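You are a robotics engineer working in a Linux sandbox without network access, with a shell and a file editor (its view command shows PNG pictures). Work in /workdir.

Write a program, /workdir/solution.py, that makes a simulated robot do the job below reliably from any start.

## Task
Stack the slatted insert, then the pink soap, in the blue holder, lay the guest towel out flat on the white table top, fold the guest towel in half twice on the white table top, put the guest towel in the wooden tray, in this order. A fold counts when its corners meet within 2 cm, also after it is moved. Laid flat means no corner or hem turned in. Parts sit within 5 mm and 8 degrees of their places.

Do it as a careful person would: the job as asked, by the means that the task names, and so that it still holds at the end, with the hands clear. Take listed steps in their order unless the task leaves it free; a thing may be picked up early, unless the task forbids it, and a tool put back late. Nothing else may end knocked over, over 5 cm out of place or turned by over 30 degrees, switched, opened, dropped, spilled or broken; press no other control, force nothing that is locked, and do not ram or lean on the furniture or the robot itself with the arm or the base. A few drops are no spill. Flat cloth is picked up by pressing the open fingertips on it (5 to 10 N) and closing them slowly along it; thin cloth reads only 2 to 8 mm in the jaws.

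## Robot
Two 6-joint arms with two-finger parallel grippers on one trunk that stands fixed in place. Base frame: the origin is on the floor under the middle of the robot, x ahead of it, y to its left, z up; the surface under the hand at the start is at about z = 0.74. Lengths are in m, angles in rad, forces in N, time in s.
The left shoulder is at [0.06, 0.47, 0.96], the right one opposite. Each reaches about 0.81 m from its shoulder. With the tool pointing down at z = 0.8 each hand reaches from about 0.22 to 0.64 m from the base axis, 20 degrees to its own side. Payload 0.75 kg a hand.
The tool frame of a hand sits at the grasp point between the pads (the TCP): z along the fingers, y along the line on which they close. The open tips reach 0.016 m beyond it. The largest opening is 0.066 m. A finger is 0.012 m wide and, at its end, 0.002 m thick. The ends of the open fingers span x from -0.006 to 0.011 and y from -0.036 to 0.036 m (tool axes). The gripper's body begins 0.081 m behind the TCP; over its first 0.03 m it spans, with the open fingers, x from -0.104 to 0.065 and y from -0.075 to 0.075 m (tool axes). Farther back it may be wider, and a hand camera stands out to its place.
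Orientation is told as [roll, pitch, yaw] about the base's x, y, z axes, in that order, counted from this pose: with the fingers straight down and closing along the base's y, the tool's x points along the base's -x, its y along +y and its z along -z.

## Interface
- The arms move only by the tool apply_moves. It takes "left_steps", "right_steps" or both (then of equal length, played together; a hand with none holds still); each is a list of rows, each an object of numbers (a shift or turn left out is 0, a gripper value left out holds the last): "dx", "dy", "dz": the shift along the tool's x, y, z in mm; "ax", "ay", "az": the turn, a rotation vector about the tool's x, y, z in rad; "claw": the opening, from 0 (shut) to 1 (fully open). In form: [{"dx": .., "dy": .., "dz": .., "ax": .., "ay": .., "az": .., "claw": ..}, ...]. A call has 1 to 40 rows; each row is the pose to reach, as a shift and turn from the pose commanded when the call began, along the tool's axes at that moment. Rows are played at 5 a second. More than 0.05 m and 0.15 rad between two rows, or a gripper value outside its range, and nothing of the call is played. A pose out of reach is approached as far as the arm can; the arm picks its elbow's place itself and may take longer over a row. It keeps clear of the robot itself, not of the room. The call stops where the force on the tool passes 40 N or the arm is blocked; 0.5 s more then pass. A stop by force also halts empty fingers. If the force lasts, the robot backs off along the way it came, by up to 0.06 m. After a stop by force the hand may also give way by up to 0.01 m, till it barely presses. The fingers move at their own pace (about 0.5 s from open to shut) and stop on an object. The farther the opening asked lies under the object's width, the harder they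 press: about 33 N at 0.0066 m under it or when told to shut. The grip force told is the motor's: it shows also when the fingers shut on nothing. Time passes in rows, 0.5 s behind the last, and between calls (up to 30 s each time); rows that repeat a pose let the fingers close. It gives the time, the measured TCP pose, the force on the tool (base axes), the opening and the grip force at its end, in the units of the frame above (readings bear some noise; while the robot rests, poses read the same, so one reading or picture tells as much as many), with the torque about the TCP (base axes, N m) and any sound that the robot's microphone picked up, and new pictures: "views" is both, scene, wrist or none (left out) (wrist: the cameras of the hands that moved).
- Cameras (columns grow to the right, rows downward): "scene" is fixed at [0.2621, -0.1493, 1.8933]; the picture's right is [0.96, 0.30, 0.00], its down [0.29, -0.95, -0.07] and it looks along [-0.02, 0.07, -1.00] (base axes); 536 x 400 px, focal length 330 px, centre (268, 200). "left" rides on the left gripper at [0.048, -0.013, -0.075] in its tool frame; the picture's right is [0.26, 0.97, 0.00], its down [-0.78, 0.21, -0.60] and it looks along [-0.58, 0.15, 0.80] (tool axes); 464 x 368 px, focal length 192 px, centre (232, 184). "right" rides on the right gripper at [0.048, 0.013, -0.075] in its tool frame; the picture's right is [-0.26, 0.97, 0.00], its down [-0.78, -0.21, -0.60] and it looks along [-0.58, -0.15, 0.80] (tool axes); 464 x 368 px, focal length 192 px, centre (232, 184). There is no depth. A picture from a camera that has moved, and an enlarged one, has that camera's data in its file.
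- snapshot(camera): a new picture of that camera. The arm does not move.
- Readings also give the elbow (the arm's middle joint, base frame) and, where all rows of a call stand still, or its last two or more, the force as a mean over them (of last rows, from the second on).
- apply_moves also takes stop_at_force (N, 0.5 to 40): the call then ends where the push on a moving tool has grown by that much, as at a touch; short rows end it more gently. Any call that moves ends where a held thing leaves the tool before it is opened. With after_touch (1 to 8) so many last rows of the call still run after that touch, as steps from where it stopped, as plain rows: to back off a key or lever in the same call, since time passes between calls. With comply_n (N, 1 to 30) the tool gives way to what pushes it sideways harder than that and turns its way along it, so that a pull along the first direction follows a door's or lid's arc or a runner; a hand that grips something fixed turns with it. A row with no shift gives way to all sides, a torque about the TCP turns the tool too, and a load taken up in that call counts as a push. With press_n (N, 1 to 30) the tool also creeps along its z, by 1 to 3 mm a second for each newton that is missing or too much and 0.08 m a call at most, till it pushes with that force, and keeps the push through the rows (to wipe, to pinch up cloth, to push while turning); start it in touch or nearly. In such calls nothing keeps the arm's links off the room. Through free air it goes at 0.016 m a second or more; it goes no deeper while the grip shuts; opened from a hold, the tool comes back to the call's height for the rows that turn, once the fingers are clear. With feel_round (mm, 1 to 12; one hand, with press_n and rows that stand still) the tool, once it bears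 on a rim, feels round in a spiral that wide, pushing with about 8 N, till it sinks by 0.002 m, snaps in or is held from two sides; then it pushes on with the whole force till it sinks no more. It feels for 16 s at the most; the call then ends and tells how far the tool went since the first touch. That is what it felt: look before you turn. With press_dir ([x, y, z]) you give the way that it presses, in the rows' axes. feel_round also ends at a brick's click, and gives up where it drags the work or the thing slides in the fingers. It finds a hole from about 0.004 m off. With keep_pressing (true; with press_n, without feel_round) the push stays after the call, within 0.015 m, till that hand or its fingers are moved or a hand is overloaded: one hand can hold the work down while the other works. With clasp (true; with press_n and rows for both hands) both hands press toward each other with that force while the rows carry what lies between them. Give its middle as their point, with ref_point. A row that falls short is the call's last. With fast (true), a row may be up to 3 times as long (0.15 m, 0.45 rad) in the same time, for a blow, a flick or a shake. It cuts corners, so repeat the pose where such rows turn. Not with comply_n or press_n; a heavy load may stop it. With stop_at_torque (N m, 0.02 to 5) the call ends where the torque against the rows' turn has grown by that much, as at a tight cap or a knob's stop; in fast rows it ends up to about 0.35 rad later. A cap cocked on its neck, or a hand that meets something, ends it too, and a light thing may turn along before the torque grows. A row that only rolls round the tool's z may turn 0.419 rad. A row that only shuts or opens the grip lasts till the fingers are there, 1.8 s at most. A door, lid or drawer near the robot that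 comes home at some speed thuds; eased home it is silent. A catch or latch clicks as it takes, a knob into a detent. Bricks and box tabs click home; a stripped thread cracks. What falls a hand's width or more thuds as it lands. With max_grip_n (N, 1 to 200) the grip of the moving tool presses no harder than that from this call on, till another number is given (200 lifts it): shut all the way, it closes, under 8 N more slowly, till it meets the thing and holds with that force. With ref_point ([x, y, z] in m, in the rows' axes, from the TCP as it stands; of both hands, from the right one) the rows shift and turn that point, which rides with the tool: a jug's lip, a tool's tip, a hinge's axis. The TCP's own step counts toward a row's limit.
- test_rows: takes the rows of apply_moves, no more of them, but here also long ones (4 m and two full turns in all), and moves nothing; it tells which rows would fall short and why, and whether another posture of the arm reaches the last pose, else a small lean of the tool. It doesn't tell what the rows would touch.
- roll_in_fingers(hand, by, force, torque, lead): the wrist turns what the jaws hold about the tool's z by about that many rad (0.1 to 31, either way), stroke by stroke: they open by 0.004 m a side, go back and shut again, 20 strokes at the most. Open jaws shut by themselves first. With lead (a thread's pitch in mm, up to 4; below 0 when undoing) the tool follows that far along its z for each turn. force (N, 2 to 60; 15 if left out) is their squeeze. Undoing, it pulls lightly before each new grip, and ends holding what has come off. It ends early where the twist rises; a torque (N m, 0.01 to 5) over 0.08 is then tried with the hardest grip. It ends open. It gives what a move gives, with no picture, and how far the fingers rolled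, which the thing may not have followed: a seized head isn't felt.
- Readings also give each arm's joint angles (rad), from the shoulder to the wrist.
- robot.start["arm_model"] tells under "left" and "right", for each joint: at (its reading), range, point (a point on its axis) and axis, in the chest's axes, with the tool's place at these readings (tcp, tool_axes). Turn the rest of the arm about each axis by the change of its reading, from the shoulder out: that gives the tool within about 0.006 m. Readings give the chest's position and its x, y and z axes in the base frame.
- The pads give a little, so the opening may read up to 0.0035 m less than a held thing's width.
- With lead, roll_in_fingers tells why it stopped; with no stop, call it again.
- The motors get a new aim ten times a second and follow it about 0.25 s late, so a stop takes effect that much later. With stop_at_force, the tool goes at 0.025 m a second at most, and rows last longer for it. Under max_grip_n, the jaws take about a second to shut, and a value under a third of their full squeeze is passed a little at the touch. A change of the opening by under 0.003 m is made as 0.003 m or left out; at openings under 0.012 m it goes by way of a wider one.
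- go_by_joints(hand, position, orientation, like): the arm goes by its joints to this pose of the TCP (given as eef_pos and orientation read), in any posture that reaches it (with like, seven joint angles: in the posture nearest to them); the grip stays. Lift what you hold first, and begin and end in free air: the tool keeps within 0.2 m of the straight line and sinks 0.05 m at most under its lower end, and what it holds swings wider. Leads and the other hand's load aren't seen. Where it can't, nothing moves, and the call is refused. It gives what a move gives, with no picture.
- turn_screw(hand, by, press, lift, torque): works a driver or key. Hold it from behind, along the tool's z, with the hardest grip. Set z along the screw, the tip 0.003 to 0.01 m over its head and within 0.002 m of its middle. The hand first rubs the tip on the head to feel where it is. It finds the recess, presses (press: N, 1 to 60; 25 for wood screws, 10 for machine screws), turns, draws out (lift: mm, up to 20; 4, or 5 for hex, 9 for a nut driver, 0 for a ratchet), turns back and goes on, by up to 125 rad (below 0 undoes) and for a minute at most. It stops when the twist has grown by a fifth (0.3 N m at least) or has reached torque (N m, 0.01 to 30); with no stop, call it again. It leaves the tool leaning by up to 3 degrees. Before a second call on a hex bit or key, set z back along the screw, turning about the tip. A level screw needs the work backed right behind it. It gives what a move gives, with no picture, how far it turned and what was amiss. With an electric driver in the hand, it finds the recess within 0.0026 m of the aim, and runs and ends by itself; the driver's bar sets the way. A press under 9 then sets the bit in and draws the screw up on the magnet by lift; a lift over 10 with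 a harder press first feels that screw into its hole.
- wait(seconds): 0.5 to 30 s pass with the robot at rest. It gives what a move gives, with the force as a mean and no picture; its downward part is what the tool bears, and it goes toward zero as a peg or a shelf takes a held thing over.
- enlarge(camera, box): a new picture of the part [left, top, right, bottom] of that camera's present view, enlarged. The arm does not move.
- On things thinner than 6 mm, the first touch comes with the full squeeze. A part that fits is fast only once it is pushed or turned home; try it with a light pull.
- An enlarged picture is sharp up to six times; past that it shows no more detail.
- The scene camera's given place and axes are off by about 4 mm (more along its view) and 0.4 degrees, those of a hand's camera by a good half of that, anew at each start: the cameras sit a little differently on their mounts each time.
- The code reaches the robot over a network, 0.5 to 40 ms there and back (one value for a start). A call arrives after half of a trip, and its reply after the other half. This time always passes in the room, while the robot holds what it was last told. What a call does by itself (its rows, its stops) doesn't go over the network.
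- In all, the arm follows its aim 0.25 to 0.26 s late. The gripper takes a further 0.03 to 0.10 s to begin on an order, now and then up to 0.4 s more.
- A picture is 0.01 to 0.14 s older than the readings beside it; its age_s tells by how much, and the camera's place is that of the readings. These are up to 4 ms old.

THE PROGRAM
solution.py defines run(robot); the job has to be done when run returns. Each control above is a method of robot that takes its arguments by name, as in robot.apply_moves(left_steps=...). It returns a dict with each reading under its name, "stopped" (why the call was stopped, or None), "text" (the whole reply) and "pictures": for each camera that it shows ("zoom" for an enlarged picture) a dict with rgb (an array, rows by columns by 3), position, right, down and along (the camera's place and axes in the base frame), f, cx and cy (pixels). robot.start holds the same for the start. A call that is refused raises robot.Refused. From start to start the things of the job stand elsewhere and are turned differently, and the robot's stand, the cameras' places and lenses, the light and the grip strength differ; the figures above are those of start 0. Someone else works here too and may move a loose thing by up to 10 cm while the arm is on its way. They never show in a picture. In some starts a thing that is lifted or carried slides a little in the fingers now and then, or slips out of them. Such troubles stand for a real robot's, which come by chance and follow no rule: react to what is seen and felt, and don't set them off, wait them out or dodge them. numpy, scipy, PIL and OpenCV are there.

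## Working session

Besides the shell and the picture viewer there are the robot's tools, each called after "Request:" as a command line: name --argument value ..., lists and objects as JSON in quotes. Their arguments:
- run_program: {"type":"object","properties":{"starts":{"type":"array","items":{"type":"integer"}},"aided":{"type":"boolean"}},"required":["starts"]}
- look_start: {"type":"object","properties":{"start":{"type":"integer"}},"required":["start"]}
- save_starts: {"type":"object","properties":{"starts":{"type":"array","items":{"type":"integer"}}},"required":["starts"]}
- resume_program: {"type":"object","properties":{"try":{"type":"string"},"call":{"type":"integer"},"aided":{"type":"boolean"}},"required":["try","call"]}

Start 0 reads:
time_s: 0.0
left_eef_pos: [0.3678, 0.1983, 1.0184]
left_orientation: [0.012, 0.015, -0.003]
left_contact_force: [0.7, -0.8, 0.8]
left_torque: [0.02, -0.03, -0.02]
left_finger_gap: 0.066
left_gripper_force: 0.0
left_joint angles: [0.723, 0.192, 0.0, 1.461, 0.002, 1.51, 0.719]
left_elbow: [0.1471, 0.393, 1.2432]
right_eef_pos: [0.345, -0.0666, 0.9833]
right_orientation: [-0.021, 0.014, 0.007]
right_contact_force: [0.0, -0.4, -1.0]
right_torque: [0.01, -0.03, -0.06]
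right_finger_gap: 0.066
right_gripper_force: 0.1
right_joint angles: [0.956, 0.515, 0.0, 1.087, 0.0, 1.567, 0.948]
right_elbow: [0.1751, -0.3071, 1.192]
chest position: [-0.0001, -0.0001, 0.96]
chest axes: [[1.0, -0.0002, 0.0], [0.0002, 1.0, 0.0], [0.0, 0.0, 1.0]]
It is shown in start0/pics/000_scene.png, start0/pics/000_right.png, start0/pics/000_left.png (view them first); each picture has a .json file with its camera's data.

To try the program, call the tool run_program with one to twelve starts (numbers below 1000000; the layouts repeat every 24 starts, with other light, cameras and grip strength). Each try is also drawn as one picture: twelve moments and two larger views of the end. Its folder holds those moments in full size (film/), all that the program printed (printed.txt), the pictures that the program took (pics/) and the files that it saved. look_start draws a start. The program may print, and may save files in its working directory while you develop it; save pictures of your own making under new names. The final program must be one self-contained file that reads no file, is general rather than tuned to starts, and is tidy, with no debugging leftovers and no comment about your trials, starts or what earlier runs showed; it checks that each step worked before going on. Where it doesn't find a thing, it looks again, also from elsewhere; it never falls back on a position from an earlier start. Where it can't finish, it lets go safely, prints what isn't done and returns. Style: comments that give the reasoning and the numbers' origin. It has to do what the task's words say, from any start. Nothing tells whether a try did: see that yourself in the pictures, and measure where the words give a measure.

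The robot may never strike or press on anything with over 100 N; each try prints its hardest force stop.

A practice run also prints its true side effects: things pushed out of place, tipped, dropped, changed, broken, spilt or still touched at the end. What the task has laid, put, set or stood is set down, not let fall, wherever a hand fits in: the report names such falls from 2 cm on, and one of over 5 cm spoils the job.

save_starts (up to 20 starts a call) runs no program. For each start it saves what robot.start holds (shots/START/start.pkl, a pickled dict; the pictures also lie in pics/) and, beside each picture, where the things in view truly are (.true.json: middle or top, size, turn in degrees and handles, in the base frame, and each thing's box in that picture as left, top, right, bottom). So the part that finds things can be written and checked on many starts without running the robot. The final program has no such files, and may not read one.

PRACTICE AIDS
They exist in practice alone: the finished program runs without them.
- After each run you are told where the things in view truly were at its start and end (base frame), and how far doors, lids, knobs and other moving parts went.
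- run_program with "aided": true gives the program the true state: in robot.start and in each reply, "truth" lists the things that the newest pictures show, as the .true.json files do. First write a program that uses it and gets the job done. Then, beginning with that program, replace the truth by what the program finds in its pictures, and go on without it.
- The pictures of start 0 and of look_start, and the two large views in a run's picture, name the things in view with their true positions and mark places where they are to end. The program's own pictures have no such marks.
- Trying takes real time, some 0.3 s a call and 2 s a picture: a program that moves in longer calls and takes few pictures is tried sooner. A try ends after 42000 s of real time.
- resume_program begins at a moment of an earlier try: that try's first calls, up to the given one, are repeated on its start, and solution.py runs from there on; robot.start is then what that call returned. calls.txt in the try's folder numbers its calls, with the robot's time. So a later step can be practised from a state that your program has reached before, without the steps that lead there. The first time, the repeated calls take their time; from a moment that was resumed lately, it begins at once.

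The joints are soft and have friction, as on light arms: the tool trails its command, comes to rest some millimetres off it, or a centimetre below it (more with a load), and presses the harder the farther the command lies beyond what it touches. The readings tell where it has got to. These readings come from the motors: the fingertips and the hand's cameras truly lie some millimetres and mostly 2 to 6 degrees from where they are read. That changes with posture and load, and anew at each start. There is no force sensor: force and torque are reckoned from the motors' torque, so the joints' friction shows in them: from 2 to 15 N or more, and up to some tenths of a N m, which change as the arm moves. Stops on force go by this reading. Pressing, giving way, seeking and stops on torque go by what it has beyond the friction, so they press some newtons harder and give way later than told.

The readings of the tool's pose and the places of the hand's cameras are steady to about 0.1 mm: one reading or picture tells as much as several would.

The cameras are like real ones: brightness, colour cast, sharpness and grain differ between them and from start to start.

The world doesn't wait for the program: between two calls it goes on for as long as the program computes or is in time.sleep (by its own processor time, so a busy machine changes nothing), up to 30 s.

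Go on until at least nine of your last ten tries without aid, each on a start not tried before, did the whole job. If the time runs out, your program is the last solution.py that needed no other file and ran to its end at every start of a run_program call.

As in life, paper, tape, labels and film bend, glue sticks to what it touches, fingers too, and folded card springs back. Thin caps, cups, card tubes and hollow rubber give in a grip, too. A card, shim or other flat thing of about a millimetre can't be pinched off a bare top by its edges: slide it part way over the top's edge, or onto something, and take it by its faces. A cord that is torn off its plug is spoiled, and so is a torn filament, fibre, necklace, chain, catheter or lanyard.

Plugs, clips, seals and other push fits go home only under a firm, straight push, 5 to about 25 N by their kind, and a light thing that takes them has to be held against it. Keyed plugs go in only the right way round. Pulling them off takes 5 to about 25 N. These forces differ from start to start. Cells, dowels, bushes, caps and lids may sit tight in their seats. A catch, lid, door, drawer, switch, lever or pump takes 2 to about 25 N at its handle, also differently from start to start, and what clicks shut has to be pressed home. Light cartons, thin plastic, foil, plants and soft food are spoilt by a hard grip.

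```bash
cd /workdir; ls -laR . | head -50; cat start0/pics/*.json; nproc; free -g; python3 -c "import numpy, scipy, cv2, PIL; print(numpy.__version__, scipy.__version__, cv2.__version__, PIL.__version__)"; python3 --version
```

```text
.:
total 16
drwxr-xr-x  4 agent agent 4096 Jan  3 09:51 .
drwxr-xr-x 22 root  root  4096 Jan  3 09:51 ..
drwxr-xr-x  2 agent agent 4096 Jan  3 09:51 pics
drwxr-xr-x  3 agent agent 4096 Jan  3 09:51 start0

./pics:
total 8
drwxr-xr-x 2 agent agent 4096 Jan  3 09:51 .
drwxr-xr-x 4 agent agent 4096 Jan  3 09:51 ..

./start0:
total 12
drwxr-xr-x 3 agent agent 4096 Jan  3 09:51 .
drwxr-xr-x 4 agent agent 4096 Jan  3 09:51 ..
drwxr-xr-x 2 agent agent 4096 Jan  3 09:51 pics

./start0/pics:
total 684
drwxr-xr-x 2 agent agent   4096 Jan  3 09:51 .
drwxr-xr-x 3 agent agent   4096 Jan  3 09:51 ..
-rw-r--r-- 1 agent agent    195 Jan  1  1970 000_left.json
-rw-r--r-- 1 agent agent 168408 Jan  1  1970 000_left.png
-rw-r--r-- 1 agent agent    201 Jan  1  1970 000_right.json
-rw-r--r-- 1 agent agent 199750 Jan  1  1970 000_right.png
-rw-r--r-- 1 agent agent    198 Jan  1  1970 000_scene.json
-rw-r--r-- 1 agent agent 306825 Jan  1  1970 000_scene.png
{"position": [0.3219, 0.1852, 1.0936], "right": [-0.2542, 0.967, 0.0172], "down": [0.7854, 0.196, 0.587], "along": [0.5643, 0.1627, -0.8094], "f": 192.1, "cx": 232.0, "cy": 184.0, "age_s": 0.021}{"position": [0.2985, -0.0521, 1.0583], "right": [0.2482, 0.9684, -0.0233], "down": [0.7857, -0.1872, 0.5895], "along": [0.5666, -0.1646, -0.8074], "f": 192.1, "cx": 232.0, "cy": 184.0, "age_s": 0.034}{"position": [0.2621, -0.1493, 1.8933], "right": [0.9555, 0.2951, 0.0], "down": [0.2944, -0.9532, -0.0683], "along": [-0.0202, 0.0653, -0.9977], "f": 329.6, "cx": 268.0, "cy": 200.0, "age_s": 0.017}2
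               total        used        free      shared  buff/cache   available
Mem:               3           0           3           0           0           3
Swap:              0           0           0
2.3.5 1.16.1 4.12.0 12.3.0
Python 3.13.15
```

View /workdir/start0/pics/000_scene.png

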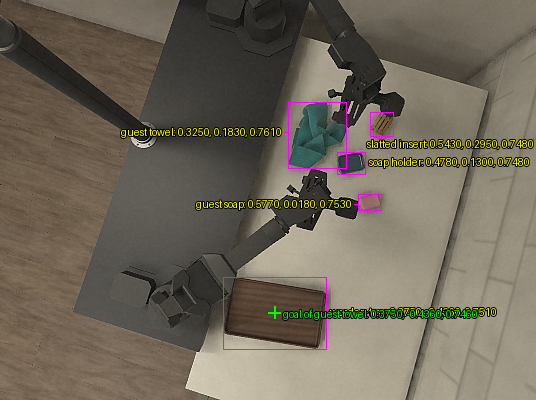

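View /workdir/start0/pics/000_right.png

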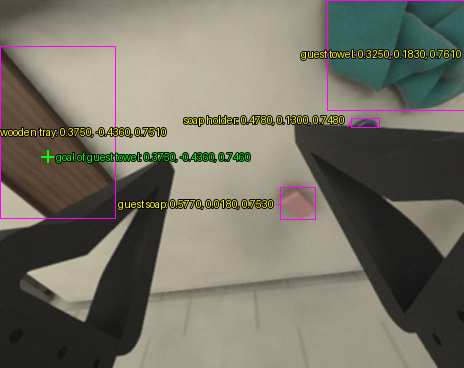

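View /workdir/start0/pics/000_left.png

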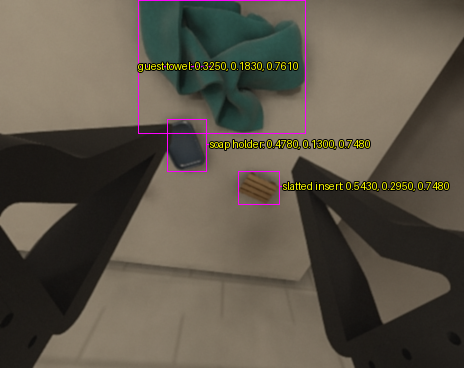

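Request:
save_starts --starts '[0,1,2,3,4,5,6,7,8,9,10,11,12,13,14,15,16,17,18,19]'

```text
shots/0: start.pkl, pics/000_scene.true.json, pics/000_right.true.json, pics/000_left.true.json
shots/1: start.pkl, pics/000_scene.true.json, pics/000_right.true.json, pics/000_left.true.json
shots/2: start.pkl, pics/000_scene.true.json, pics/000_right.true.json, pics/000_left.true.json
shots/3: start.pkl, pics/000_scene.true.json, pics/000_right.true.json, pics/000_left.true.json
shots/4: start.pkl, pics/000_scene.true.json, pics/000_right.true.json, pics/000_left.true.json
shots/5: start.pkl, pics/000_scene.true.json, pics/000_right.true.json, pics/000_left.true.json
shots/6: start.pkl, pics/000_scene.true.json, pics/000_right.true.json, pics/000_left.true.json
shots/7: start.pkl, pics/000_scene.true.json, pics/000_right.true.json, pics/000_left.true.json
shots/8: start.pkl, pics/000_scene.true.json, pics/000_right.true.json, pics/000_left.true.json
shots/9: start.pkl, pics/000_scene.true.json, pics/000_right.true.json, pics/000_left.true.json
shots/10: start.pkl, pics/000_scene.true.json, pics/000_right.true.json, pics/000_left.true.json
shots/11: start.pkl, pics/000_scene.true.json, pics/000_right.true.json, pics/000_left.true.json
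shots/12: start.pkl, pics/000_scene.true.json, pics/000_right.true.json, pics/000_left.true.json
shots/13: start.pkl, pics/000_scene.true.json, pics/000_right.true.json, pics/000_left.true.json
shots/14: start.pkl, pics/000_scene.true.json, pics/000_right.true.json, pics/000_left.true.json
shots/15: start.pkl, pics/000_scene.true.json, pics/000_right.true.json, pics/000_left.true.json
shots/16: start.pkl, pics/000_scene.true.json, pics/000_right.true.json, pics/000_left.true.json
shots/17: start.pkl, pics/000_scene.true.json, pics/000_right.true.json, pics/000_left.true.json
shots/18: start.pkl, pics/000_scene.true.json, pics/000_right.true.json, pics/000_left.true.json
shots/19: start.pkl, pics/000_scene.true.json, pics/000_right.true.json, pics/000_left.true.json
```

```bash
cd /workdir; ls shots | head -30; ls -R shots/0; cat shots/0/pics/*true.json
```

```text
0
1
10
11
12
13
14
15
16
17
18
19
2
3
4
5
6
7
8
9
shots/0:
pics
start.pkl

shots/0/pics:
000_left.json
000_left.png
000_left.true.json
000_right.json
000_right.png
000_right.true.json
000_scene.json
000_scene.png
000_scene.true.json
{"time_s": 0.0, "things": [{"name": "soap holder", "centre": [0.478, 0.13, 0.748], "size": [0.092, 0.066, 0.016], "yaw": -152.0, "tilt": 0, "foot_top_z": [0.74, 0.756], "box": [167, 119, 206, 171]}, {"name": "slatted insert", "centre": [0.543, 0.295, 0.748], "size": [0.074, 0.05, 0.017], "yaw": 73.0, "tilt": 0, "foot_top_z": [0.74, 0.757], "box": [238, 171, 279, 204]}, {"name": "guest soap", "centre": [0.577, 0.018, 0.753], "size": [0.07, 0.045, 0.026], "yaw": -148.0, "tilt": 0, "foot_top_z": [0.74, 0.766]}, {"name": "guest towel", "centre": [0.325, 0.183, 0.761], "corners": [[0.417, 0.272, 0.743], [0.276, 0.279, 0.77], [0.268, 0.066, 0.745], [0.347, 0.074, 0.751]], "top_z": 0.81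, "own_corners": [[0.334, 0.283, 0.743], [0.277, 0.161, 0.743], [0.27, 0.124, 0.796], [0.417, 0.272, 0.743]], "lies_open": 0.27, "box": [138, 0, 305, 133]}, {"name": "white table top", "top": [0.52, -0.12, 0.74], "size": [1.28, 0.7], "yaw": -90.0}, {"name": "towel tray", "top": [0.375, -0.436, 0.746], "size": [0.178, 0.313], "yaw": -82.0}, {"name": "wooden tray", "centre": [0.375, -0.436, 0.751], "size": [0.19, 0.325, 0.022], "yaw": -82.0, "tilt": 0, "foot_top_z": [0.74, 0.762]}]}{"time_s": 0.0, "things": [{"name": "soap holder", "centre": [0.478, 0.13, 0.748], "size": [0.092, 0.066, 0.016], "yaw": -152.0, "tilt": 0, "foot_top_z": [0.74, 0.756], "box": [351, 118, 379, 127]}, {"name": "slatted insert", "centre": [0.543, 0.295, 0.748], "size": [0.074, 0.05, 0.017], "yaw": 73.0, "tilt": 0, "foot_top_z": [0.74, 0.757]}, {"name": "guest soap", "centre": [0.577, 0.018, 0.753], "size": [0.07, 0.045, 0.026], "yaw": -148.0, "tilt": 0, "foot_top_z": [0.74, 0.766], "box": [280, 187, 315, 219]}, {"name": "guest towel", "centre": [0.325, 0.183, 0.761], "corners": [[0.417, 0.272, 0.743], [0.276, 0.279, 0.77], [0.268, 0.066, 0.745], [0.347, 0.074, 0.751]], "top_z": 0.81, "own_corners": [[0.334, 0.283, 0.743], [0.277, 0.161, 0.743], [0.27, 0.124, 0.796], [0.417, 0.272, 0.743]], "lies_open": 0.27, "box": [327, 0, 464, 110]}, {"name": "white table top", "top": [0.52, -0.12, 0.74], "size": [1.28, 0.7], "yaw": -90.0}, {"name": "towel tray", "top": [0.375, -0.436, 0.746], "size": [0.178, 0.313], "yaw": -82.0}, {"name": "wooden tray", "centre": [0.375, -0.436, 0.751], "size": [0.19, 0.325, 0.022], "yaw": -82.0, "tilt": 0, "foot_top_z": [0.74, 0.762], "box": [0, 46, 115, 218]}]}{"time_s": 0.0, "things": [{"name": "soap holder", "centre": [0.478, 0.13, 0.748], "size": [0.092, 0.066, 0.016], "yaw":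 -152.0, "tilt": 0, "foot_top_z": [0.74, 0.756], "box": [337, 152, 365, 174]}, {"name": "slatted insert", "centre": [0.543, 0.295, 0.748], "size": [0.074, 0.05, 0.017], "yaw": 73.0, "tilt": 0, "foot_top_z": [0.74, 0.757], "box": [370, 112, 393, 136]}, {"name": "guest soap", "centre": [0.577, 0.018, 0.753], "size": [0.07, 0.045, 0.026], "yaw": -148.0, "tilt": 0, "foot_top_z": [0.74, 0.766], "box": [358, 194, 381, 210]}, {"name": "guest towel", "centre": [0.325, 0.183, 0.761], "corners": [[0.417, 0.272, 0.743], [0.276, 0.279, 0.77], [0.268, 0.066, 0.745], [0.347, 0.074, 0.751]], "top_z": 0.81, "own_corners": [[0.334, 0.283, 0.743], [0.277, 0.161, 0.743], [0.27, 0.124, 0.796], [0.417, 0.272, 0.743]], "lies_open": 0.27, "box": [288, 102, 346, 168]}, {"name": "white table top", "top": [0.52, -0.12, 0.74], "size": [1.28, 0.7], "yaw": -90.0}, {"name": "towel tray", "top": [0.375, -0.436, 0.746], "size": [0.178, 0.313], "yaw": -82.0}, {"name": "wooden tray", "centre": [0.375, -0.436, 0.751], "size": [0.19, 0.325, 0.022], "yaw": -82.0, "tilt": 0, "foot_top_z": [0.74, 0.762], "box": [223, 277, 326, 349]}]}
```

Request:
save_starts --starts '[20,21,22,23,24,25,26,27,28,29,30,31,32,33,34,35,36,37,38,39]'

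```text
shots/20: start.pkl, pics/000_scene.true.json, pics/000_right.true.json, pics/000_left.true.json
shots/21: start.pkl, pics/000_scene.true.json, pics/000_right.true.json, pics/000_left.true.json
shots/22: start.pkl, pics/000_scene.true.json, pics/000_right.true.json, pics/000_left.true.json
shots/23: start.pkl, pics/000_scene.true.json, pics/000_right.true.json, pics/000_left.true.json
shots/24: start.pkl, pics/000_scene.true.json, pics/000_right.true.json, pics/000_left.true.json
shots/25: start.pkl, pics/000_scene.true.json, pics/000_right.true.json, pics/000_left.true.json
shots/26: start.pkl, pics/000_scene.true.json, pics/000_right.true.json, pics/000_left.true.json
shots/27: start.pkl, pics/000_scene.true.json, pics/000_right.true.json, pics/000_left.true.json
shots/28: start.pkl, pics/000_scene.true.json, pics/000_right.true.json, pics/000_left.true.json
shots/29: start.pkl, pics/000_scene.true.json, pics/000_right.true.json, pics/000_left.true.json
shots/30: start.pkl, pics/000_scene.true.json, pics/000_right.true.json, pics/000_left.true.json
shots/31: start.pkl, pics/000_scene.true.json, pics/000_right.true.json, pics/000_left.true.json
shots/32: start.pkl, pics/000_scene.true.json, pics/000_right.true.json, pics/000_left.true.json
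shots/33: start.pkl, pics/000_scene.true.json, pics/000_right.true.json, pics/000_left.true.json
shots/34: start.pkl, pics/000_scene.true.json, pics/000_right.true.json, pics/000_left.true.json
shots/35: start.pkl, pics/000_scene.true.json, pics/000_right.true.json, pics/000_left.true.json
shots/36: start.pkl, pics/000_scene.true.json, pics/000_right.true.json, pics/000_left.true.json
shots/37: start.pkl, pics/000_scene.true.json, pics/000_right.true.json, pics/000_left.true.json
shots/38: start.pkl, pics/000_scene.true.json, pics/000_right.true.json, pics/000_left.true.json
shots/39: start.pkl, pics/000_scene.true.json, pics/000_right.true.json, pics/000_left.true.json
```

```bash
cd /workdir; cat > mont.py <<'E'
import sys, numpy as np
from PIL import Image, ImageDraw
def mont(files, out, cols=3, scale=1.0, labels=None, crop=None):
    ims=[Image.open(f).convert('RGB') if isinstance(f,str) else Image.fromarray(f) for f in files]
    if crop: ims=[i.crop(crop) for i in ims]
    ims=[i.resize((int(i.width*scale),int(i.height*scale)),Image.LANCZOS) for i in ims]
    w=max(i.width for i in ims); h=max(i.height for i in ims)
    rows=(len(ims)+cols-1)//cols
    M=Image.new('RGB',(w*cols,h*rows))
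    for k,i in enumerate(ims):
        M.paste(i,((k%cols)*w,(k//cols)*h))
        t=labels[k] if labels else (files[k][-40:] if isinstance(files[k],str) else str(k))
        ImageDraw.Draw(M).text(((k%cols)*w+3,(k//cols)*h+3),str(t),fill=(255,255,0))
    M.save(out)
if __name__=='__main__':
    mont(sys.argv[4:],sys.argv[1],int(sys.argv[2]),float(sys.argv[3]))
E
python3 mont.py m1.png 4 0.9 $(for i in $(seq 0 11); do echo shots/$i/pics/000_scene.png; done)
python3 - <<'E'
import pickle,json
s=pickle.load(open('shots/0/start.pkl','rb'))
for k,v in s.items():
    if k!='pictures': print(k,':',v)
for i in range(20):
    t=json.load(open(f'shots/{i}/pics/000_scene.true.json'))
    print(i)
    for th in t['things']:
        if th['name']=='towel tray': continue
        print('   ',th['name'],th.get('centre',th.get('top')),th.get('size'),th.get('yaw'),th.get('lies_open',''),th.get('top_z',''))
E
```

```text
stopped : None
text : time_s: 0.0
left_eef_pos: [0.3678, 0.1983, 1.0184]
left_orientation: [0.012, 0.015, -0.003]
left_contact_force: [0.7, -0.8, 0.8]
left_torque: [0.02, -0.03, -0.02]
left_finger_gap: 0.066
left_gripper_force: 0.0
left_joint angles: [0.723, 0.192, 0.0, 1.461, 0.002, 1.51, 0.719]
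left_elbow: [0.1471, 0.393, 1.2432]
right_eef_pos: [0.345, -0.0666, 0.9833]
right_orientation: [-0.021, 0.014, 0.007]
right_contact_force: [0.0, -0.4, -1.0]
right_torque: [0.01, -0.03, -0.06]
right_finger_gap: 0.066
right_gripper_force: 0.1
right_joint angles: [0.956, 0.515, 0.0, 1.087, 0.0, 1.567, 0.948]
right_elbow: [0.1751, -0.3071, 1.192]
chest position: [-0.0001, -0.0001, 0.96]
chest axes: [[1.0, -0.0002, 0.0], [0.0002, 1.0, 0.0], [0.0, 0.0, 1.0]]
time_s : 0.0
left_eef_pos : [0.3678, 0.1983, 1.0184]
left_orientation : [0.012, 0.015, -0.003]
left_contact_force : [0.7, -0.8, 0.8]
left_torque : [0.02, -0.03, -0.02]
left_finger_gap : 0.066
left_gripper_force : 0.0
left_joint angles : [0.723, 0.192, 0.0, 1.461, 0.002, 1.51, 0.719]
left_elbow : [0.1471, 0.393, 1.2432]
right_eef_pos : [0.345, -0.0666, 0.9833]
right_orientation : [-0.021, 0.014, 0.007]
right_contact_force : [0.0, -0.4, -1.0]
right_torque : [0.01, -0.03, -0.06]
right_finger_gap : 0.066
right_gripper_force : 0.1
right_joint angles : [0.956, 0.515, 0.0, 1.087, 0.0, 1.567, 0.948]
right_elbow : [0.1751, -0.3071, 1.192]
chest position : [-0.0001, -0.0001, 0.96]
chest axes : [[1.0, -0.0002, 0.0], [0.0002, 1.0, 0.0], [0.0, 0.0, 1.0]]
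arm_model : {'left': {'at': [0.72239, 0.19216, 0.0, 1.46154, 0.0014, 1.50919, 0.71873], 'range': [[-3.05433, 3.05433], [-1.81514, 1.22173], [0.0, 0.0], [0.03491, 3.10669], [-3.05433, 3.05433], [-1.8326, 2.19911], [-3.05433, 3.05433]], 'point': [[0.06, 0.47, -0.048], [0.06, 0.47, 0.0], [0.06, 0.47, 0.0], [0.1468, 0.3935, 0.2831], [0.2964, 0.2617, 0.2665], [0.3712, 0.1958, 0.2583], [0.3694, 0.1972, 0.1535]], 'axis': [[0.0, 0.0, -1.0], [0.6611, 0.7503, 0.0], [0.0, 0.0, 0.0], [0.6611, 0.7503, 0.0], [-0.7477, 0.6589, 0.0828], [0.661, 0.7503, -0.0015], [0.017, -0.013, 0.9998]], 'slides': [False, False, False, False, False, False, False], 'tcp': [0.3678, 0.1984, 0.0586], 'tool_axes': [[-0.9999, 0.0026, 0.0163], [0.0029, 0.9999, 0.013], [-0.0162, 0.013, -0.9998]]}, 'right': {'at': [0.95574, 0.514, 0.0, 1.08664, 0.00035, 1.56696, 0.94824], 'range': [[-3.05433, 3.05433], [-1.81514, 1.22173], [0.0, 0.0], [0.03491, 3.10669], [-3.05433, 3.05433], [-1.8326, 2.19911], [-3.05433, 3.05433]], 'point': [[0.06, -0.47, -0.0481], [0.06, -0.47, 0.0], [0.06, -0.47, 0.0], [0.175, -0.3072, 0.232], [0.2904, -0.1439, 0.226], [0.3481, -0.0623, 0.223], [0.3465, -0.0645, 0.1183]], 'axis': [[0.0, 0.0, 1.0], [-0.8167, 0.577, 0.0], [0.0, 0.0, 0.0], [-0.8167, 0.577, 0.0], [0.5768, 0.8164, -0.0299], [-0.8167, 0.577, 0.0003], [-0.0152, -0.0211, -0.9997]], 'slides': [False, False, False, False, False, False, False], 'tcp': [0.3451, -0.0665, 0.0233], 'tool_axes': [[-0.9999, -0.0066, 0.0146], [-0.0069, 0.9998, -0.021], [-0.0144, -0.0211, -0.9997]]}}
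0
    soap holder [0.478, 0.13, 0.748] [0.092, 0.066, 0.016] -152.0  
    slatted insert [0.543, 0.295, 0.748] [0.074, 0.05, 0.017] 73.0  
    guest soap [0.577, 0.018, 0.753] [0.07, 0.045, 0.026] -148.0  
    guest towel [0.325, 0.183, 0.761] None None 0.27 0.81
    white table top [0.52, -0.12, 0.74] [1.28, 0.7] -90.0  
    wooden tray [0.375, -0.436, 0.751] [0.19, 0.325, 0.022] -82.0  
1
    soap holder [0.607, 0.377, 0.748] [0.092, 0.066, 0.016] -10.0  
    slatted insert [0.487, 0.048, 0.748] [0.074, 0.05, 0.017] 59.0  
    guest soap [0.547, 0.273, 0.753] [0.07, 0.045, 0.026] -18.0  
    guest towel [0.348, 0.312, 0.758] None None 0.34 0.797
    white table top [0.57, 0.03, 0.74] [1.28, 0.7] -90.0  
    wooden tray [0.477, -0.329, 0.751] [0.19, 0.325, 0.022] -116.0  
2
    soap holder [0.513, -0.071, 0.748] [0.092, 0.066, 0.016] -22.0  
    slatted insert [0.435, 0.377, 0.748] [0.074, 0.05, 0.017] 62.0  
    guest soap [0.695, 0.188, 0.753] [0.07, 0.045, 0.026] 84.0  
    guest towel [0.274, 0.198, 0.761] None None 0.26 0.811
    white table top [0.52, -0.12, 0.74] [1.28, 0.7] -90.0  
    wooden tray [0.482, -0.442, 0.751] [0.19, 0.325, 0.022] -84.0  
3
    soap holder [0.629, 0.221, 0.748] [0.092, 0.066, 0.016] -28.0  
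    slatted insert [0.513, 0.506, 0.748] [0.074, 0.05, 0.017] 166.0  
    guest soap [0.664, 0.379, 0.753] [0.07, 0.045, 0.026] 119.0  
    guest towel [0.306, 0.349, 0.761] None None 0.28 0.813
    white table top [0.57, 0.03, 0.74] [1.28, 0.7] -90.0  
    wooden tray [0.564, -0.248, 0.751] [0.19, 0.325, 0.022] -107.0  
4
    soap holder [0.519, 0.141, 0.748] [0.092, 0.066, 0.016] -73.0  
    slatted insert [0.708, 0.279, 0.748] [0.074, 0.05, 0.017] 140.0  
    guest soap [0.55, 0.005, 0.753] [0.07, 0.045, 0.026] -128.0  
    guest towel [0.363, 0.311, 0.759] None None 0.29 0.806
    white table top [0.57, -0.07, 0.74] [1.28, 0.7] -90.0  
5
    soap holder [0.702, 0.304, 0.748] [0.092, 0.066, 0.016] 30.0  
    slatted insert [0.549, 0.301, 0.748] [0.074, 0.05, 0.017] -95.0  
    guest soap [0.593, 0.037, 0.753] [0.07, 0.045, 0.026] -121.0  
    guest towel [0.312, 0.338, 0.758] None None 0.38 0.799
    white table top [0.52, -0.02, 0.74] [1.28, 0.7] -90.0  
    wooden tray [0.496, -0.392, 0.751] [0.19, 0.325, 0.022] -65.0  
6
    soap holder [0.526, 0.171, 0.748] [0.092, 0.066, 0.016] 62.0  
    slatted insert [0.624, 0.336, 0.748] [0.074, 0.05, 0.017] 39.0  
    guest soap [0.545, -0.054, 0.753] [0.07, 0.045, 0.026] -126.0  
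    guest towel [0.297, 0.215, 0.758] None None 0.34 0.8
    white table top [0.52, -0.12, 0.74] [1.28, 0.7] -90.0  
    wooden tray [0.433, -0.378, 0.751] [0.19, 0.325, 0.022] -89.0  
7
    soap holder [0.51, 0.126, 0.748] [0.092, 0.066, 0.016] -113.0  
    slatted insert [0.615, 0.162, 0.748] [0.074, 0.05, 0.017] -1.0  
    guest soap [0.469, 0.008, 0.753] [0.07, 0.045, 0.026] 121.0  
    guest towel [0.325, 0.185, 0.759] None None 0.32 0.799
    white table top [0.52, -0.12, 0.74] [1.28, 0.7] -90.0  
8
    soap holder [0.545, 0.161, 0.748] [0.092, 0.066, 0.016] -109.0  
    slatted insert [0.562, 0.308, 0.748] [0.074, 0.05, 0.017] -36.0  
    guest soap [0.656, -0.129, 0.753] [0.07, 0.045, 0.026] 147.0  
    guest towel [0.327, 0.184, 0.76] None None 0.29 0.807
    white table top [0.57, -0.17, 0.74] [1.28, 0.7] -90.0  
9
    soap holder [0.679, 0.233, 0.748] [0.092, 0.066, 0.016] 64.0  
    slatted insert [0.6, 0.363, 0.748] [0.074, 0.05, 0.017] 54.0  
    guest soap [0.387, 0.231, 0.753] [0.07, 0.045, 0.026] 150.0  
    guest towel [0.35, 0.427, 0.762] None None 0.26 0.81
    white table top [0.52, 0.08, 0.74] [1.28, 0.7] -90.0  
    wooden tray [0.44, -0.329, 0.751] [0.19, 0.325, 0.022] -110.0  
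10
    soap holder [0.489, 0.285, 0.748] [0.092, 0.066, 0.016] -95.0  
    slatted insert [0.632, 0.187, 0.748] [0.074, 0.05, 0.017] -7.0  
    guest soap [0.435, -0.005, 0.753] [0.07, 0.045, 0.026] 109.0  
    guest towel [0.308, 0.351, 0.761] None None 0.28 0.813
    white table top [0.52, -0.02, 0.74] [1.28, 0.7] -90.0  
    wooden tray [0.397, -0.25, 0.751] [0.19, 0.325, 0.022] -64.0  
11
    soap holder [0.538, 0.247, 0.748] [0.092, 0.066, 0.016] 157.0  
    slatted insert [0.515, 0.117, 0.748] [0.074, 0.05, 0.017] -148.0  
    guest soap [0.501, -0.022, 0.753] [0.07, 0.045, 0.026] -138.0  
    guest towel [0.282, 0.222, 0.76] None None 0.31 0.808
    white table top [0.52, -0.12, 0.74] [1.28, 0.7] -90.0  
    wooden tray [0.44, -0.353, 0.751] [0.19, 0.325, 0.022] -70.0  
12
    soap holder [0.527, 0.11, 0.748] [0.092, 0.066, 0.016] -58.0  
    slatted insert [0.572, 0.247, 0.748] [0.074, 0.05, 0.017] 166.0  
    guest soap [0.523, -0.093, 0.753] [0.07, 0.045, 0.026] -158.0  
    guest towel [0.3, 0.262, 0.76] None None 0.31 0.804
    white table top [0.52, -0.12, 0.74] [1.28, 0.7] -90.0  
    wooden tray [0.426, -0.445, 0.751] [0.19, 0.325, 0.022] -77.0  
13
    soap holder [0.483, 0.244, 0.748] [0.092, 0.066, 0.016] -171.0  
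    slatted insert [0.485, 0.419, 0.748] [0.074, 0.05, 0.017] -175.0  
    guest soap [0.57, 0.11, 0.753] [0.07, 0.045, 0.026] 10.0  
    guest towel [0.311, 0.34, 0.761] None None 0.26 0.809
    white table top [0.52, -0.02, 0.74] [1.28, 0.7] -90.0  
    wooden tray [0.465, -0.288, 0.751] [0.19, 0.325, 0.022] -109.0  
14
    soap holder [0.572, 0.233, 0.748] [0.092, 0.066, 0.016] 33.0  
    slatted insert [0.515, 0.415, 0.748] [0.074, 0.05, 0.017] 50.0  
    guest soap [0.556, 0.011, 0.753] [0.07, 0.045, 0.026] -37.0  
    guest towel [0.294, 0.268, 0.761] None None 0.3 0.814
    white table top [0.52, -0.02, 0.74] [1.28, 0.7] -90.0  
    wooden tray [0.513, -0.262, 0.751] [0.19, 0.325, 0.022] -116.0  
15
    soap holder [0.584, 0.303, 0.748] [0.092, 0.066, 0.016] 10.0  
    slatted insert [0.502, 0.54, 0.748] [0.074, 0.05, 0.017] -108.0  
    guest soap [0.566, 0.062, 0.753] [0.07, 0.045, 0.026] 141.0  
    guest towel [0.363, 0.311, 0.761] None None 0.26 0.811
    white table top [0.57, 0.03, 0.74] [1.28, 0.7] -90.0  
    wooden tray [0.497, -0.204, 0.751] [0.19, 0.325, 0.022] -78.0  
16
    soap holder [0.637, 0.107, 0.748] [0.092, 0.066, 0.016] -110.0  
    slatted insert [0.575, 0.259, 0.748] [0.074, 0.05, 0.017] -41.0  
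    guest soap [0.439, -0.022, 0.753] [0.07, 0.045, 0.026] -40.0  
    guest towel [0.326, 0.282, 0.761] None None 0.26 0.81
    white table top [0.57, -0.07, 0.74] [1.28, 0.7] -90.0  
    wooden tray [0.56, -0.362, 0.751] [0.19, 0.325, 0.022] -110.0  
17
    soap holder [0.505, 0.113, 0.748] [0.092, 0.066, 0.016] 142.0  
    slatted insert [0.553, 0.29, 0.748] [0.074, 0.05, 0.017] -156.0  
    guest soap [0.675, 0.141, 0.753] [0.07, 0.045, 0.026] 91.0  
    guest towel [0.349, 0.366, 0.76] None None 0.29 0.803
    white table top [0.57, 0.03, 0.74] [1.28, 0.7] -90.0  
    wooden tray [0.469, -0.241, 0.751] [0.19, 0.325, 0.022] -91.0  
18
    soap holder [0.678, 0.416, 0.748] [0.092, 0.066, 0.016] -29.0  
    slatted insert [0.546, 0.459, 0.748] [0.074, 0.05, 0.017] -128.0  
    guest soap [0.574, 0.293, 0.753] [0.07, 0.045, 0.026] -2.0  
    guest towel [0.373, 0.267, 0.761] None None 0.26 0.812
    white table top [0.62, -0.02, 0.74] [1.28, 0.7] -90.0  
    wooden tray [0.536, -0.34, 0.751] [0.19, 0.325, 0.022] -99.0  
19
    soap holder [0.489, 0.213, 0.748] [0.092, 0.066, 0.016] -1.0  
    slatted insert [0.586, 0.35, 0.748] [0.074, 0.05, 0.017] 55.0  
    guest soap [0.435, 0.051, 0.753] [0.07, 0.045, 0.026] -3.0  
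    guest towel [0.312, 0.269, 0.758] None None 0.37 0.797
    white table top [0.52, -0.02, 0.74] [1.28, 0.7] -90.0  
    wooden tray [0.382, -0.276, 0.751] [0.19, 0.325, 0.022] -79.0  
```

View /workdir/m1.png

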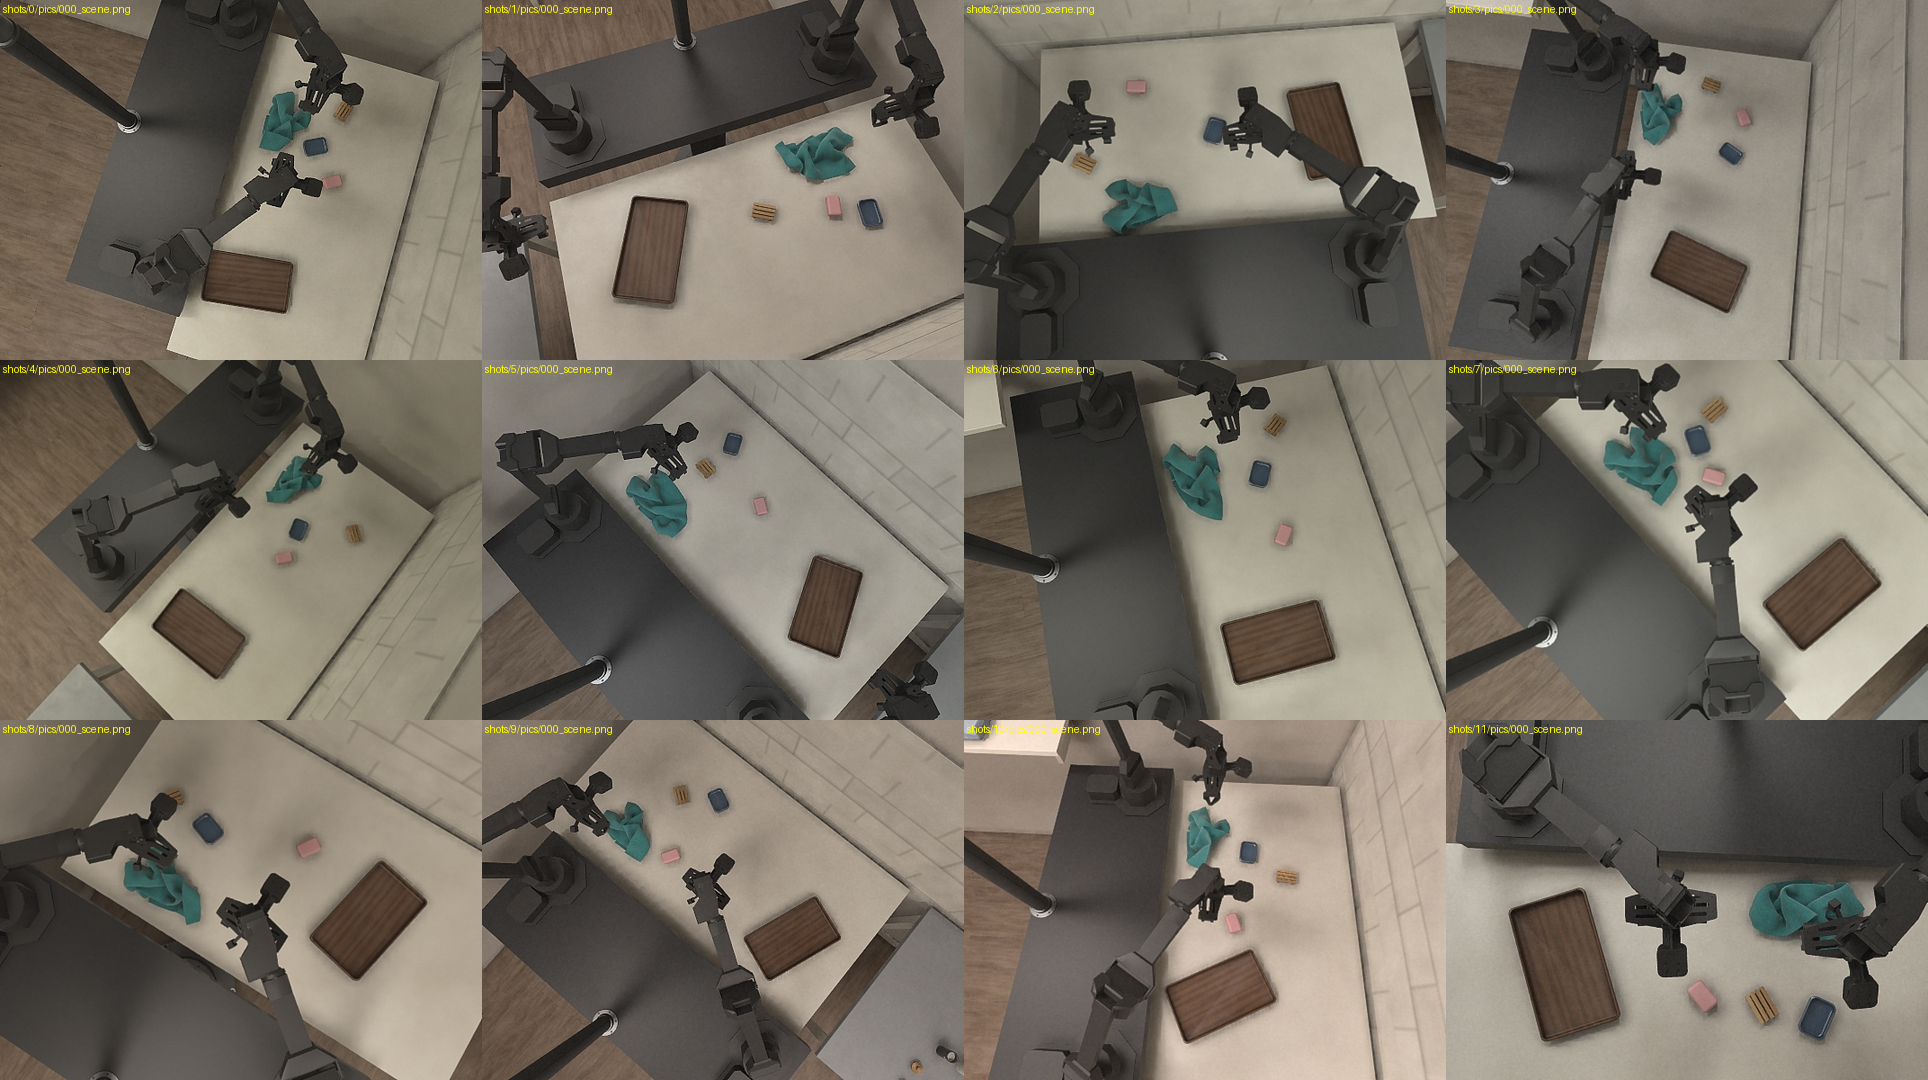

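```bash
cd /workdir; python3 mont.py m1.png 4 0.8 $(for i in $(seq 12 27); do echo shots/$i/pics/000_scene.png; done)
python3 - <<'E'
import pickle,json,numpy as np
for i in range(40):
    s=pickle.load(open(f'shots/{i}/start.pkl','rb'))
    p=s['pictures']['scene']
    print(i,s['left_eef_pos'],np.round(s['left_orientation'],1),s['right_eef_pos'],np.round(s['right_orientation'],1),np.round(p['position'],2),round(p['f']),round(s['pictures']['left']['f']),s['chest position'][2])
for i in range(20,28):
    t=json.load(open(f'shots/{i}/pics/000_scene.true.json'))
    print(i,[(th['name'][-6:],th.get('centre',th.get('top'))[:2],th.get('yaw')) for th in t['things']])
E
```

```text
0 [0.3678, 0.1983, 1.0184] [ 0.  0. -0.] [0.345, -0.0666, 0.9833] [-0.  0.  0.] [ 0.26 -0.15  1.89] 330 192 0.96
1 [0.418, 0.422, 1.0033] [ 0.  0. -0.] [0.3972, -0.5976, 0.9473] [ 0.  0. -0.] [ 0.74 -0.18  1.85] 383 192 0.96
2 [0.4253, 0.2732, 1.003] [ 0.  0. -0.] [0.3882, -0.1489, 0.9596] [-0.  0.  0.] [0.1  0.   1.91] 400 192 0.96
3 [0.3158, 0.3359, 1.0556] [0. 0. 0.] [0.2845, 0.0264, 0.9573] [-0.  0.  0.] [ 0.5  -0.13  1.93] 338 192 0.96
4 [0.4257, 0.2719, 1.0019] [ 0.  0. -0.] [0.2803, -0.0664, 1.0551] [-0.  0.  0.] [ 0.56 -0.28  1.89] 312 192 0.96
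5 [0.3903, 0.2818, 1.01] [ 0.  0. -0.] [0.3858, -0.6245, 0.9486] [ 0.  0. -0.] [ 0.21 -0.16  1.95] 360 192 0.9602
6 [0.3952, 0.23, 1.0132] [ 0.  0. -0.] [0.3594, -0.6718, 0.97] [ 0.  0. -0.] [ 0.24 -0.25  1.95] 409 192 0.9602
7 [0.373, 0.1875, 1.0168] [ 0.  0. -0.] [0.3369, -0.1016, 1.0127] [-0.  0.  0.] [ 0.23 -0.14  1.94] 427 192 0.9602
8 [0.3708, 0.1924, 0.9822] [ 0.  0. -0.] [0.3366, -0.1052, 1.0318] [-0.  0.  0.] [ 0.29 -0.1   1.93] 446 192 0.9599
9 [0.2975, 0.3871, 1.0369] [0. 0. 0.] [0.3502, 0.0036, 0.9576] [-0.  0.  0.] [ 0.3  -0.12  1.94] 346 192 0.9599
10 [0.3407, 0.3639, 0.9851] [0. 0. 0.] [0.3496, -0.0218, 0.9585] [-0.  0.  0.] [ 0.35 -0.32  1.81] 344 192 0.96
11 [0.3685, 0.1974, 1.0199] [ 0.  0. -0.] [0.3397, -0.0942, 1.0266] [-0.  0.  0.] [ 0.43 -0.05  1.9 ] 535 192 0.9601
12 [0.2613, 0.1257, 1.0909] [ 0.  0. -0.] [0.3471, -0.6894, 0.9754] [ 0.  0. -0.] [ 0.37 -0.22  1.95] 331 192 0.9602
13 [0.3438, 0.4104, 1.0659] [ 0.  0. -0.] [0.3475, -0.0484, 0.9589] [-0.  0.  0.] [0.04 0.05 1.88] 493 192 0.96
14 [0.3479, 0.3178, 1.0384] [ 0.  0. -0.] [0.3505, -0.0063, 0.958] [-0.  0.  0.] [ 0.71 -0.01  1.88] 435 192 0.9599
15 [0.3221, 0.3588, 0.9984] [0. 0. 0.] [0.4024, -0.584, 0.948] [0. 0. 0.] [0.8  0.07 2.26] 550 192 0.96
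16 [0.3771, 0.2632, 1.0547] [ 0.  0. -0.] [0.344, -0.0692, 0.9594] [-0.  0.  0.] [ 0.74 -0.11  1.89] 413 192 0.9601
17 [0.3993, 0.2967, 1.0734] [0. 0. 0.] [0.3507, -0.0094, 0.9786] [-0.  0.  0.] [0.25 0.01 1.86] 465 192 0.96
18 [0.3181, 0.3837, 1.0018] [ 0.  0. -0.] [0.3483, -0.0413, 0.9586] [-0.  0.  0.] [0.8  0.2  1.86] 438 192 0.9602
19 [0.3716, 0.2985, 1.0803] [ 0.  0. -0.] [0.3496, -0.0197, 0.9585] [-0.  0.  0.] [ 0.46 -0.42  2.14] 452 192 0.9602
20 [0.3882, 0.3041, 1.0737] [ 0.  0. -0.] [0.3391, -0.0947, 1.0247] [-0.  0.  0.] [ 0.43 -0.4   1.9 ] 325 192 0.9601
21 [0.3668, 0.3941, 1.0485] [0. 0. 0.] [0.3484, -0.043, 0.9801] [-0.  0.  0.] [ 0.7  -0.1   1.87] 402 192 0.9599
22 [0.368, 0.3026, 1.0871] [ 0.  0. -0.] [0.3725, -0.654, 1.0264] [ 0.  0. -0.] [ 0.15 -0.11  1.96] 425 192 0.9599
23 [0.3274, 0.133, 1.0476] [ 0.  0. -0.] [0.3448, -0.695, 1.0455] [ 0.  0. -0.] [ 0.47 -0.55  1.86] 350 192 0.96
24 [0.4171, 0.2134, 0.9856] [ 0.  0. -0.] [0.3431, -0.0772, 1.0287] [-0.  0.  0.] [ 0.67 -0.12  1.83] 488 192 0.96
25 [0.3445, 0.3821, 1.028] [0. 0. 0.] [0.3977, -0.5977, 0.9696] [ 0.  0. -0.] [ 0.67 -0.03  1.88] 447 192 0.96
26 [0.3645, 0.204, 1.0311] [ 0.  0. -0.] [0.3252, -0.1364, 1.0141] [-0.  0.  0.] [ 0.29 -0.39  1.9 ] 378 192 0.96
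27 [0.2932, 0.3521, 1.0804] [0. 0. 0.] [0.35, 0.0052, 0.9571] [-0.  0.  0.] [0.66 0.18 1.92] 460 192 0.9602
28 [0.3065, 0.1772, 1.0774] [ 0.  0. -0.] [0.3471, -0.0511, 0.9592] [-0.  0.  0.] [0.42 0.3  1.85] 335 192 0.9599
29 [0.3689, 0.311, 1.0014] [ 0.  0. -0.] [0.3856, -0.6245, 0.9485] [ 0.  0. -0.] [ 0.24 -0.39  1.91] 367 192 0.9599
30 [0.3401, 0.2447, 1.0878] [ 0.  0. -0.] [0.2813, -0.0641, 1.0454] [-0.  0.  0.] [ 0.68 -0.02  1.83] 461 192 0.9599
31 [0.3483, 0.2309, 1.0305] [ 0.  0. -0.] [0.2695, -0.1039, 1.0791] [-0.  0.  0.] [0.1  0.05 1.9 ] 343 192 0.96
32 [0.3677, 0.1987, 0.9878] [ 0.  0. -0.] [0.4182, -0.7632, 0.9959] [ 0.  0. -0.] [ 0.77 -0.36  1.88] 396 192 0.9599
33 [0.3377, 0.4522, 1.0029] [0. 0. 0.] [0.286, 0.0193, 1.0013] [-0.  0.  0.] [ 0.36 -0.3   1.9 ] 318 192 0.96
34 [0.4086, 0.3251, 0.9857] [0. 0. 0.] [0.3493, -0.0347, 1.012] [-0.  0.  0.] [0.55 0.03 1.86] 474 192 0.9599
35 [0.3023, 0.1852, 1.0835] [ 0.  0. -0.] [0.3344, -0.1113, 0.9859] [-0.  0.  0.] [ 0.31 -0.45  1.84] 376 192 0.9603
36 [0.2623, 0.1231, 1.0755] [ 0.  0. -0.] [0.274, -0.0916, 1.0605] [-0.  0.  0.] [0.48 0.08 1.9 ] 418 192 0.9602
37 [0.3654, 0.3629, 1.0255] [ 0.  0. -0.] [0.3949, -0.6036, 0.9502] [ 0.  0. -0.] [ 0.1  -0.15  1.9 ] 383 192 0.96
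38 [0.3924, 0.3092, 1.045] [ 0.  0. -0.] [0.3909, -0.6144, 0.9497] [0. 0. 0.] [ 0.39 -0.32  1.91] 364 192 0.96
39 [0.3163, 0.3841, 1.0881] [0. 0. 0.] [0.4027, -0.5842, 0.9805] [0. 0. 0.] [ 0.5  -0.03  1.97] 380 192 0.9599
20 [('holder', [0.612, 0.218], -166.0), ('insert', [0.606, 0.367], -102.0), ('t soap', [0.532, -0.051], 83.0), (' towel', [0.403, 0.259], None), ('le top', [0.57, -0.07], -90.0), ('l tray', [0.492, -0.449], -83.0)]
21 [('holder', [0.702, 0.215], 16.0), ('insert', [0.617, 0.374], -134.0), ('t soap', [0.576, 0.187], 150.0), (' towel', [0.367, 0.387], None), ('le top', [0.57, 0.03], -90.0), ('l tray', [0.53, -0.307], -93.0), ('n tray', [0.53, -0.307], -93.0)]
22 [('holder', [0.525, -0.018], -122.0), ('insert', [0.634, 0.111], 118.0), ('t soap', [0.457, 0.245], 13.0), (' towel', [0.282, 0.266], None), ('le top', [0.52, -0.02], -90.0), ('l tray', [0.478, -0.364], -113.0), ('n tray', [0.478, -0.364], -113.0)]
23 [('holder', [0.467, 0.173], -134.0), ('insert', [0.377, 0.294], 146.0), ('t soap', [0.599, -0.081], -37.0), (' towel', [0.252, 0.125], None), ('le top', [0.47, -0.17], -90.0), ('l tray', [0.408, -0.452], -92.0), ('n tray', [0.408, -0.452], -92.0)]
24 [('holder', [0.478, 0.13], -152.0), ('insert', [0.543, 0.296], 73.0), ('t soap', [0.577, 0.018], -148.0), (' towel', [0.325, 0.183], None), ('le top', [0.52, -0.12], -90.0), ('l tray', [0.375, -0.436], -82.0)]
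25 [('holder', [0.607, 0.377], -10.0), ('insert', [0.487, 0.048], 59.0), ('t soap', [0.547, 0.273], -18.0), (' towel', [0.348, 0.312], None), ('le top', [0.57, 0.03], -90.0), ('l tray', [0.477, -0.329], -116.0), ('n tray', [0.477, -0.329], -116.0)]
26 [('holder', [0.513, -0.071], -22.0), ('insert', [0.435, 0.377], 62.0), ('t soap', [0.695, 0.188], 84.0), (' towel', [0.274, 0.198], None), ('le top', [0.52, -0.12], -90.0), ('l tray', [0.482, -0.442], -84.0), ('n tray', [0.482, -0.442], -84.0)]
27 [('holder', [0.629, 0.221], -28.0), ('insert', [0.513, 0.506], 166.0), ('t soap', [0.664, 0.379], 119.0), (' towel', [0.306, 0.349], None), ('le top', [0.57, 0.03], -90.0), ('l tray', [0.564, -0.248], -107.0), ('n tray', [0.564, -0.248], -107.0)]
```

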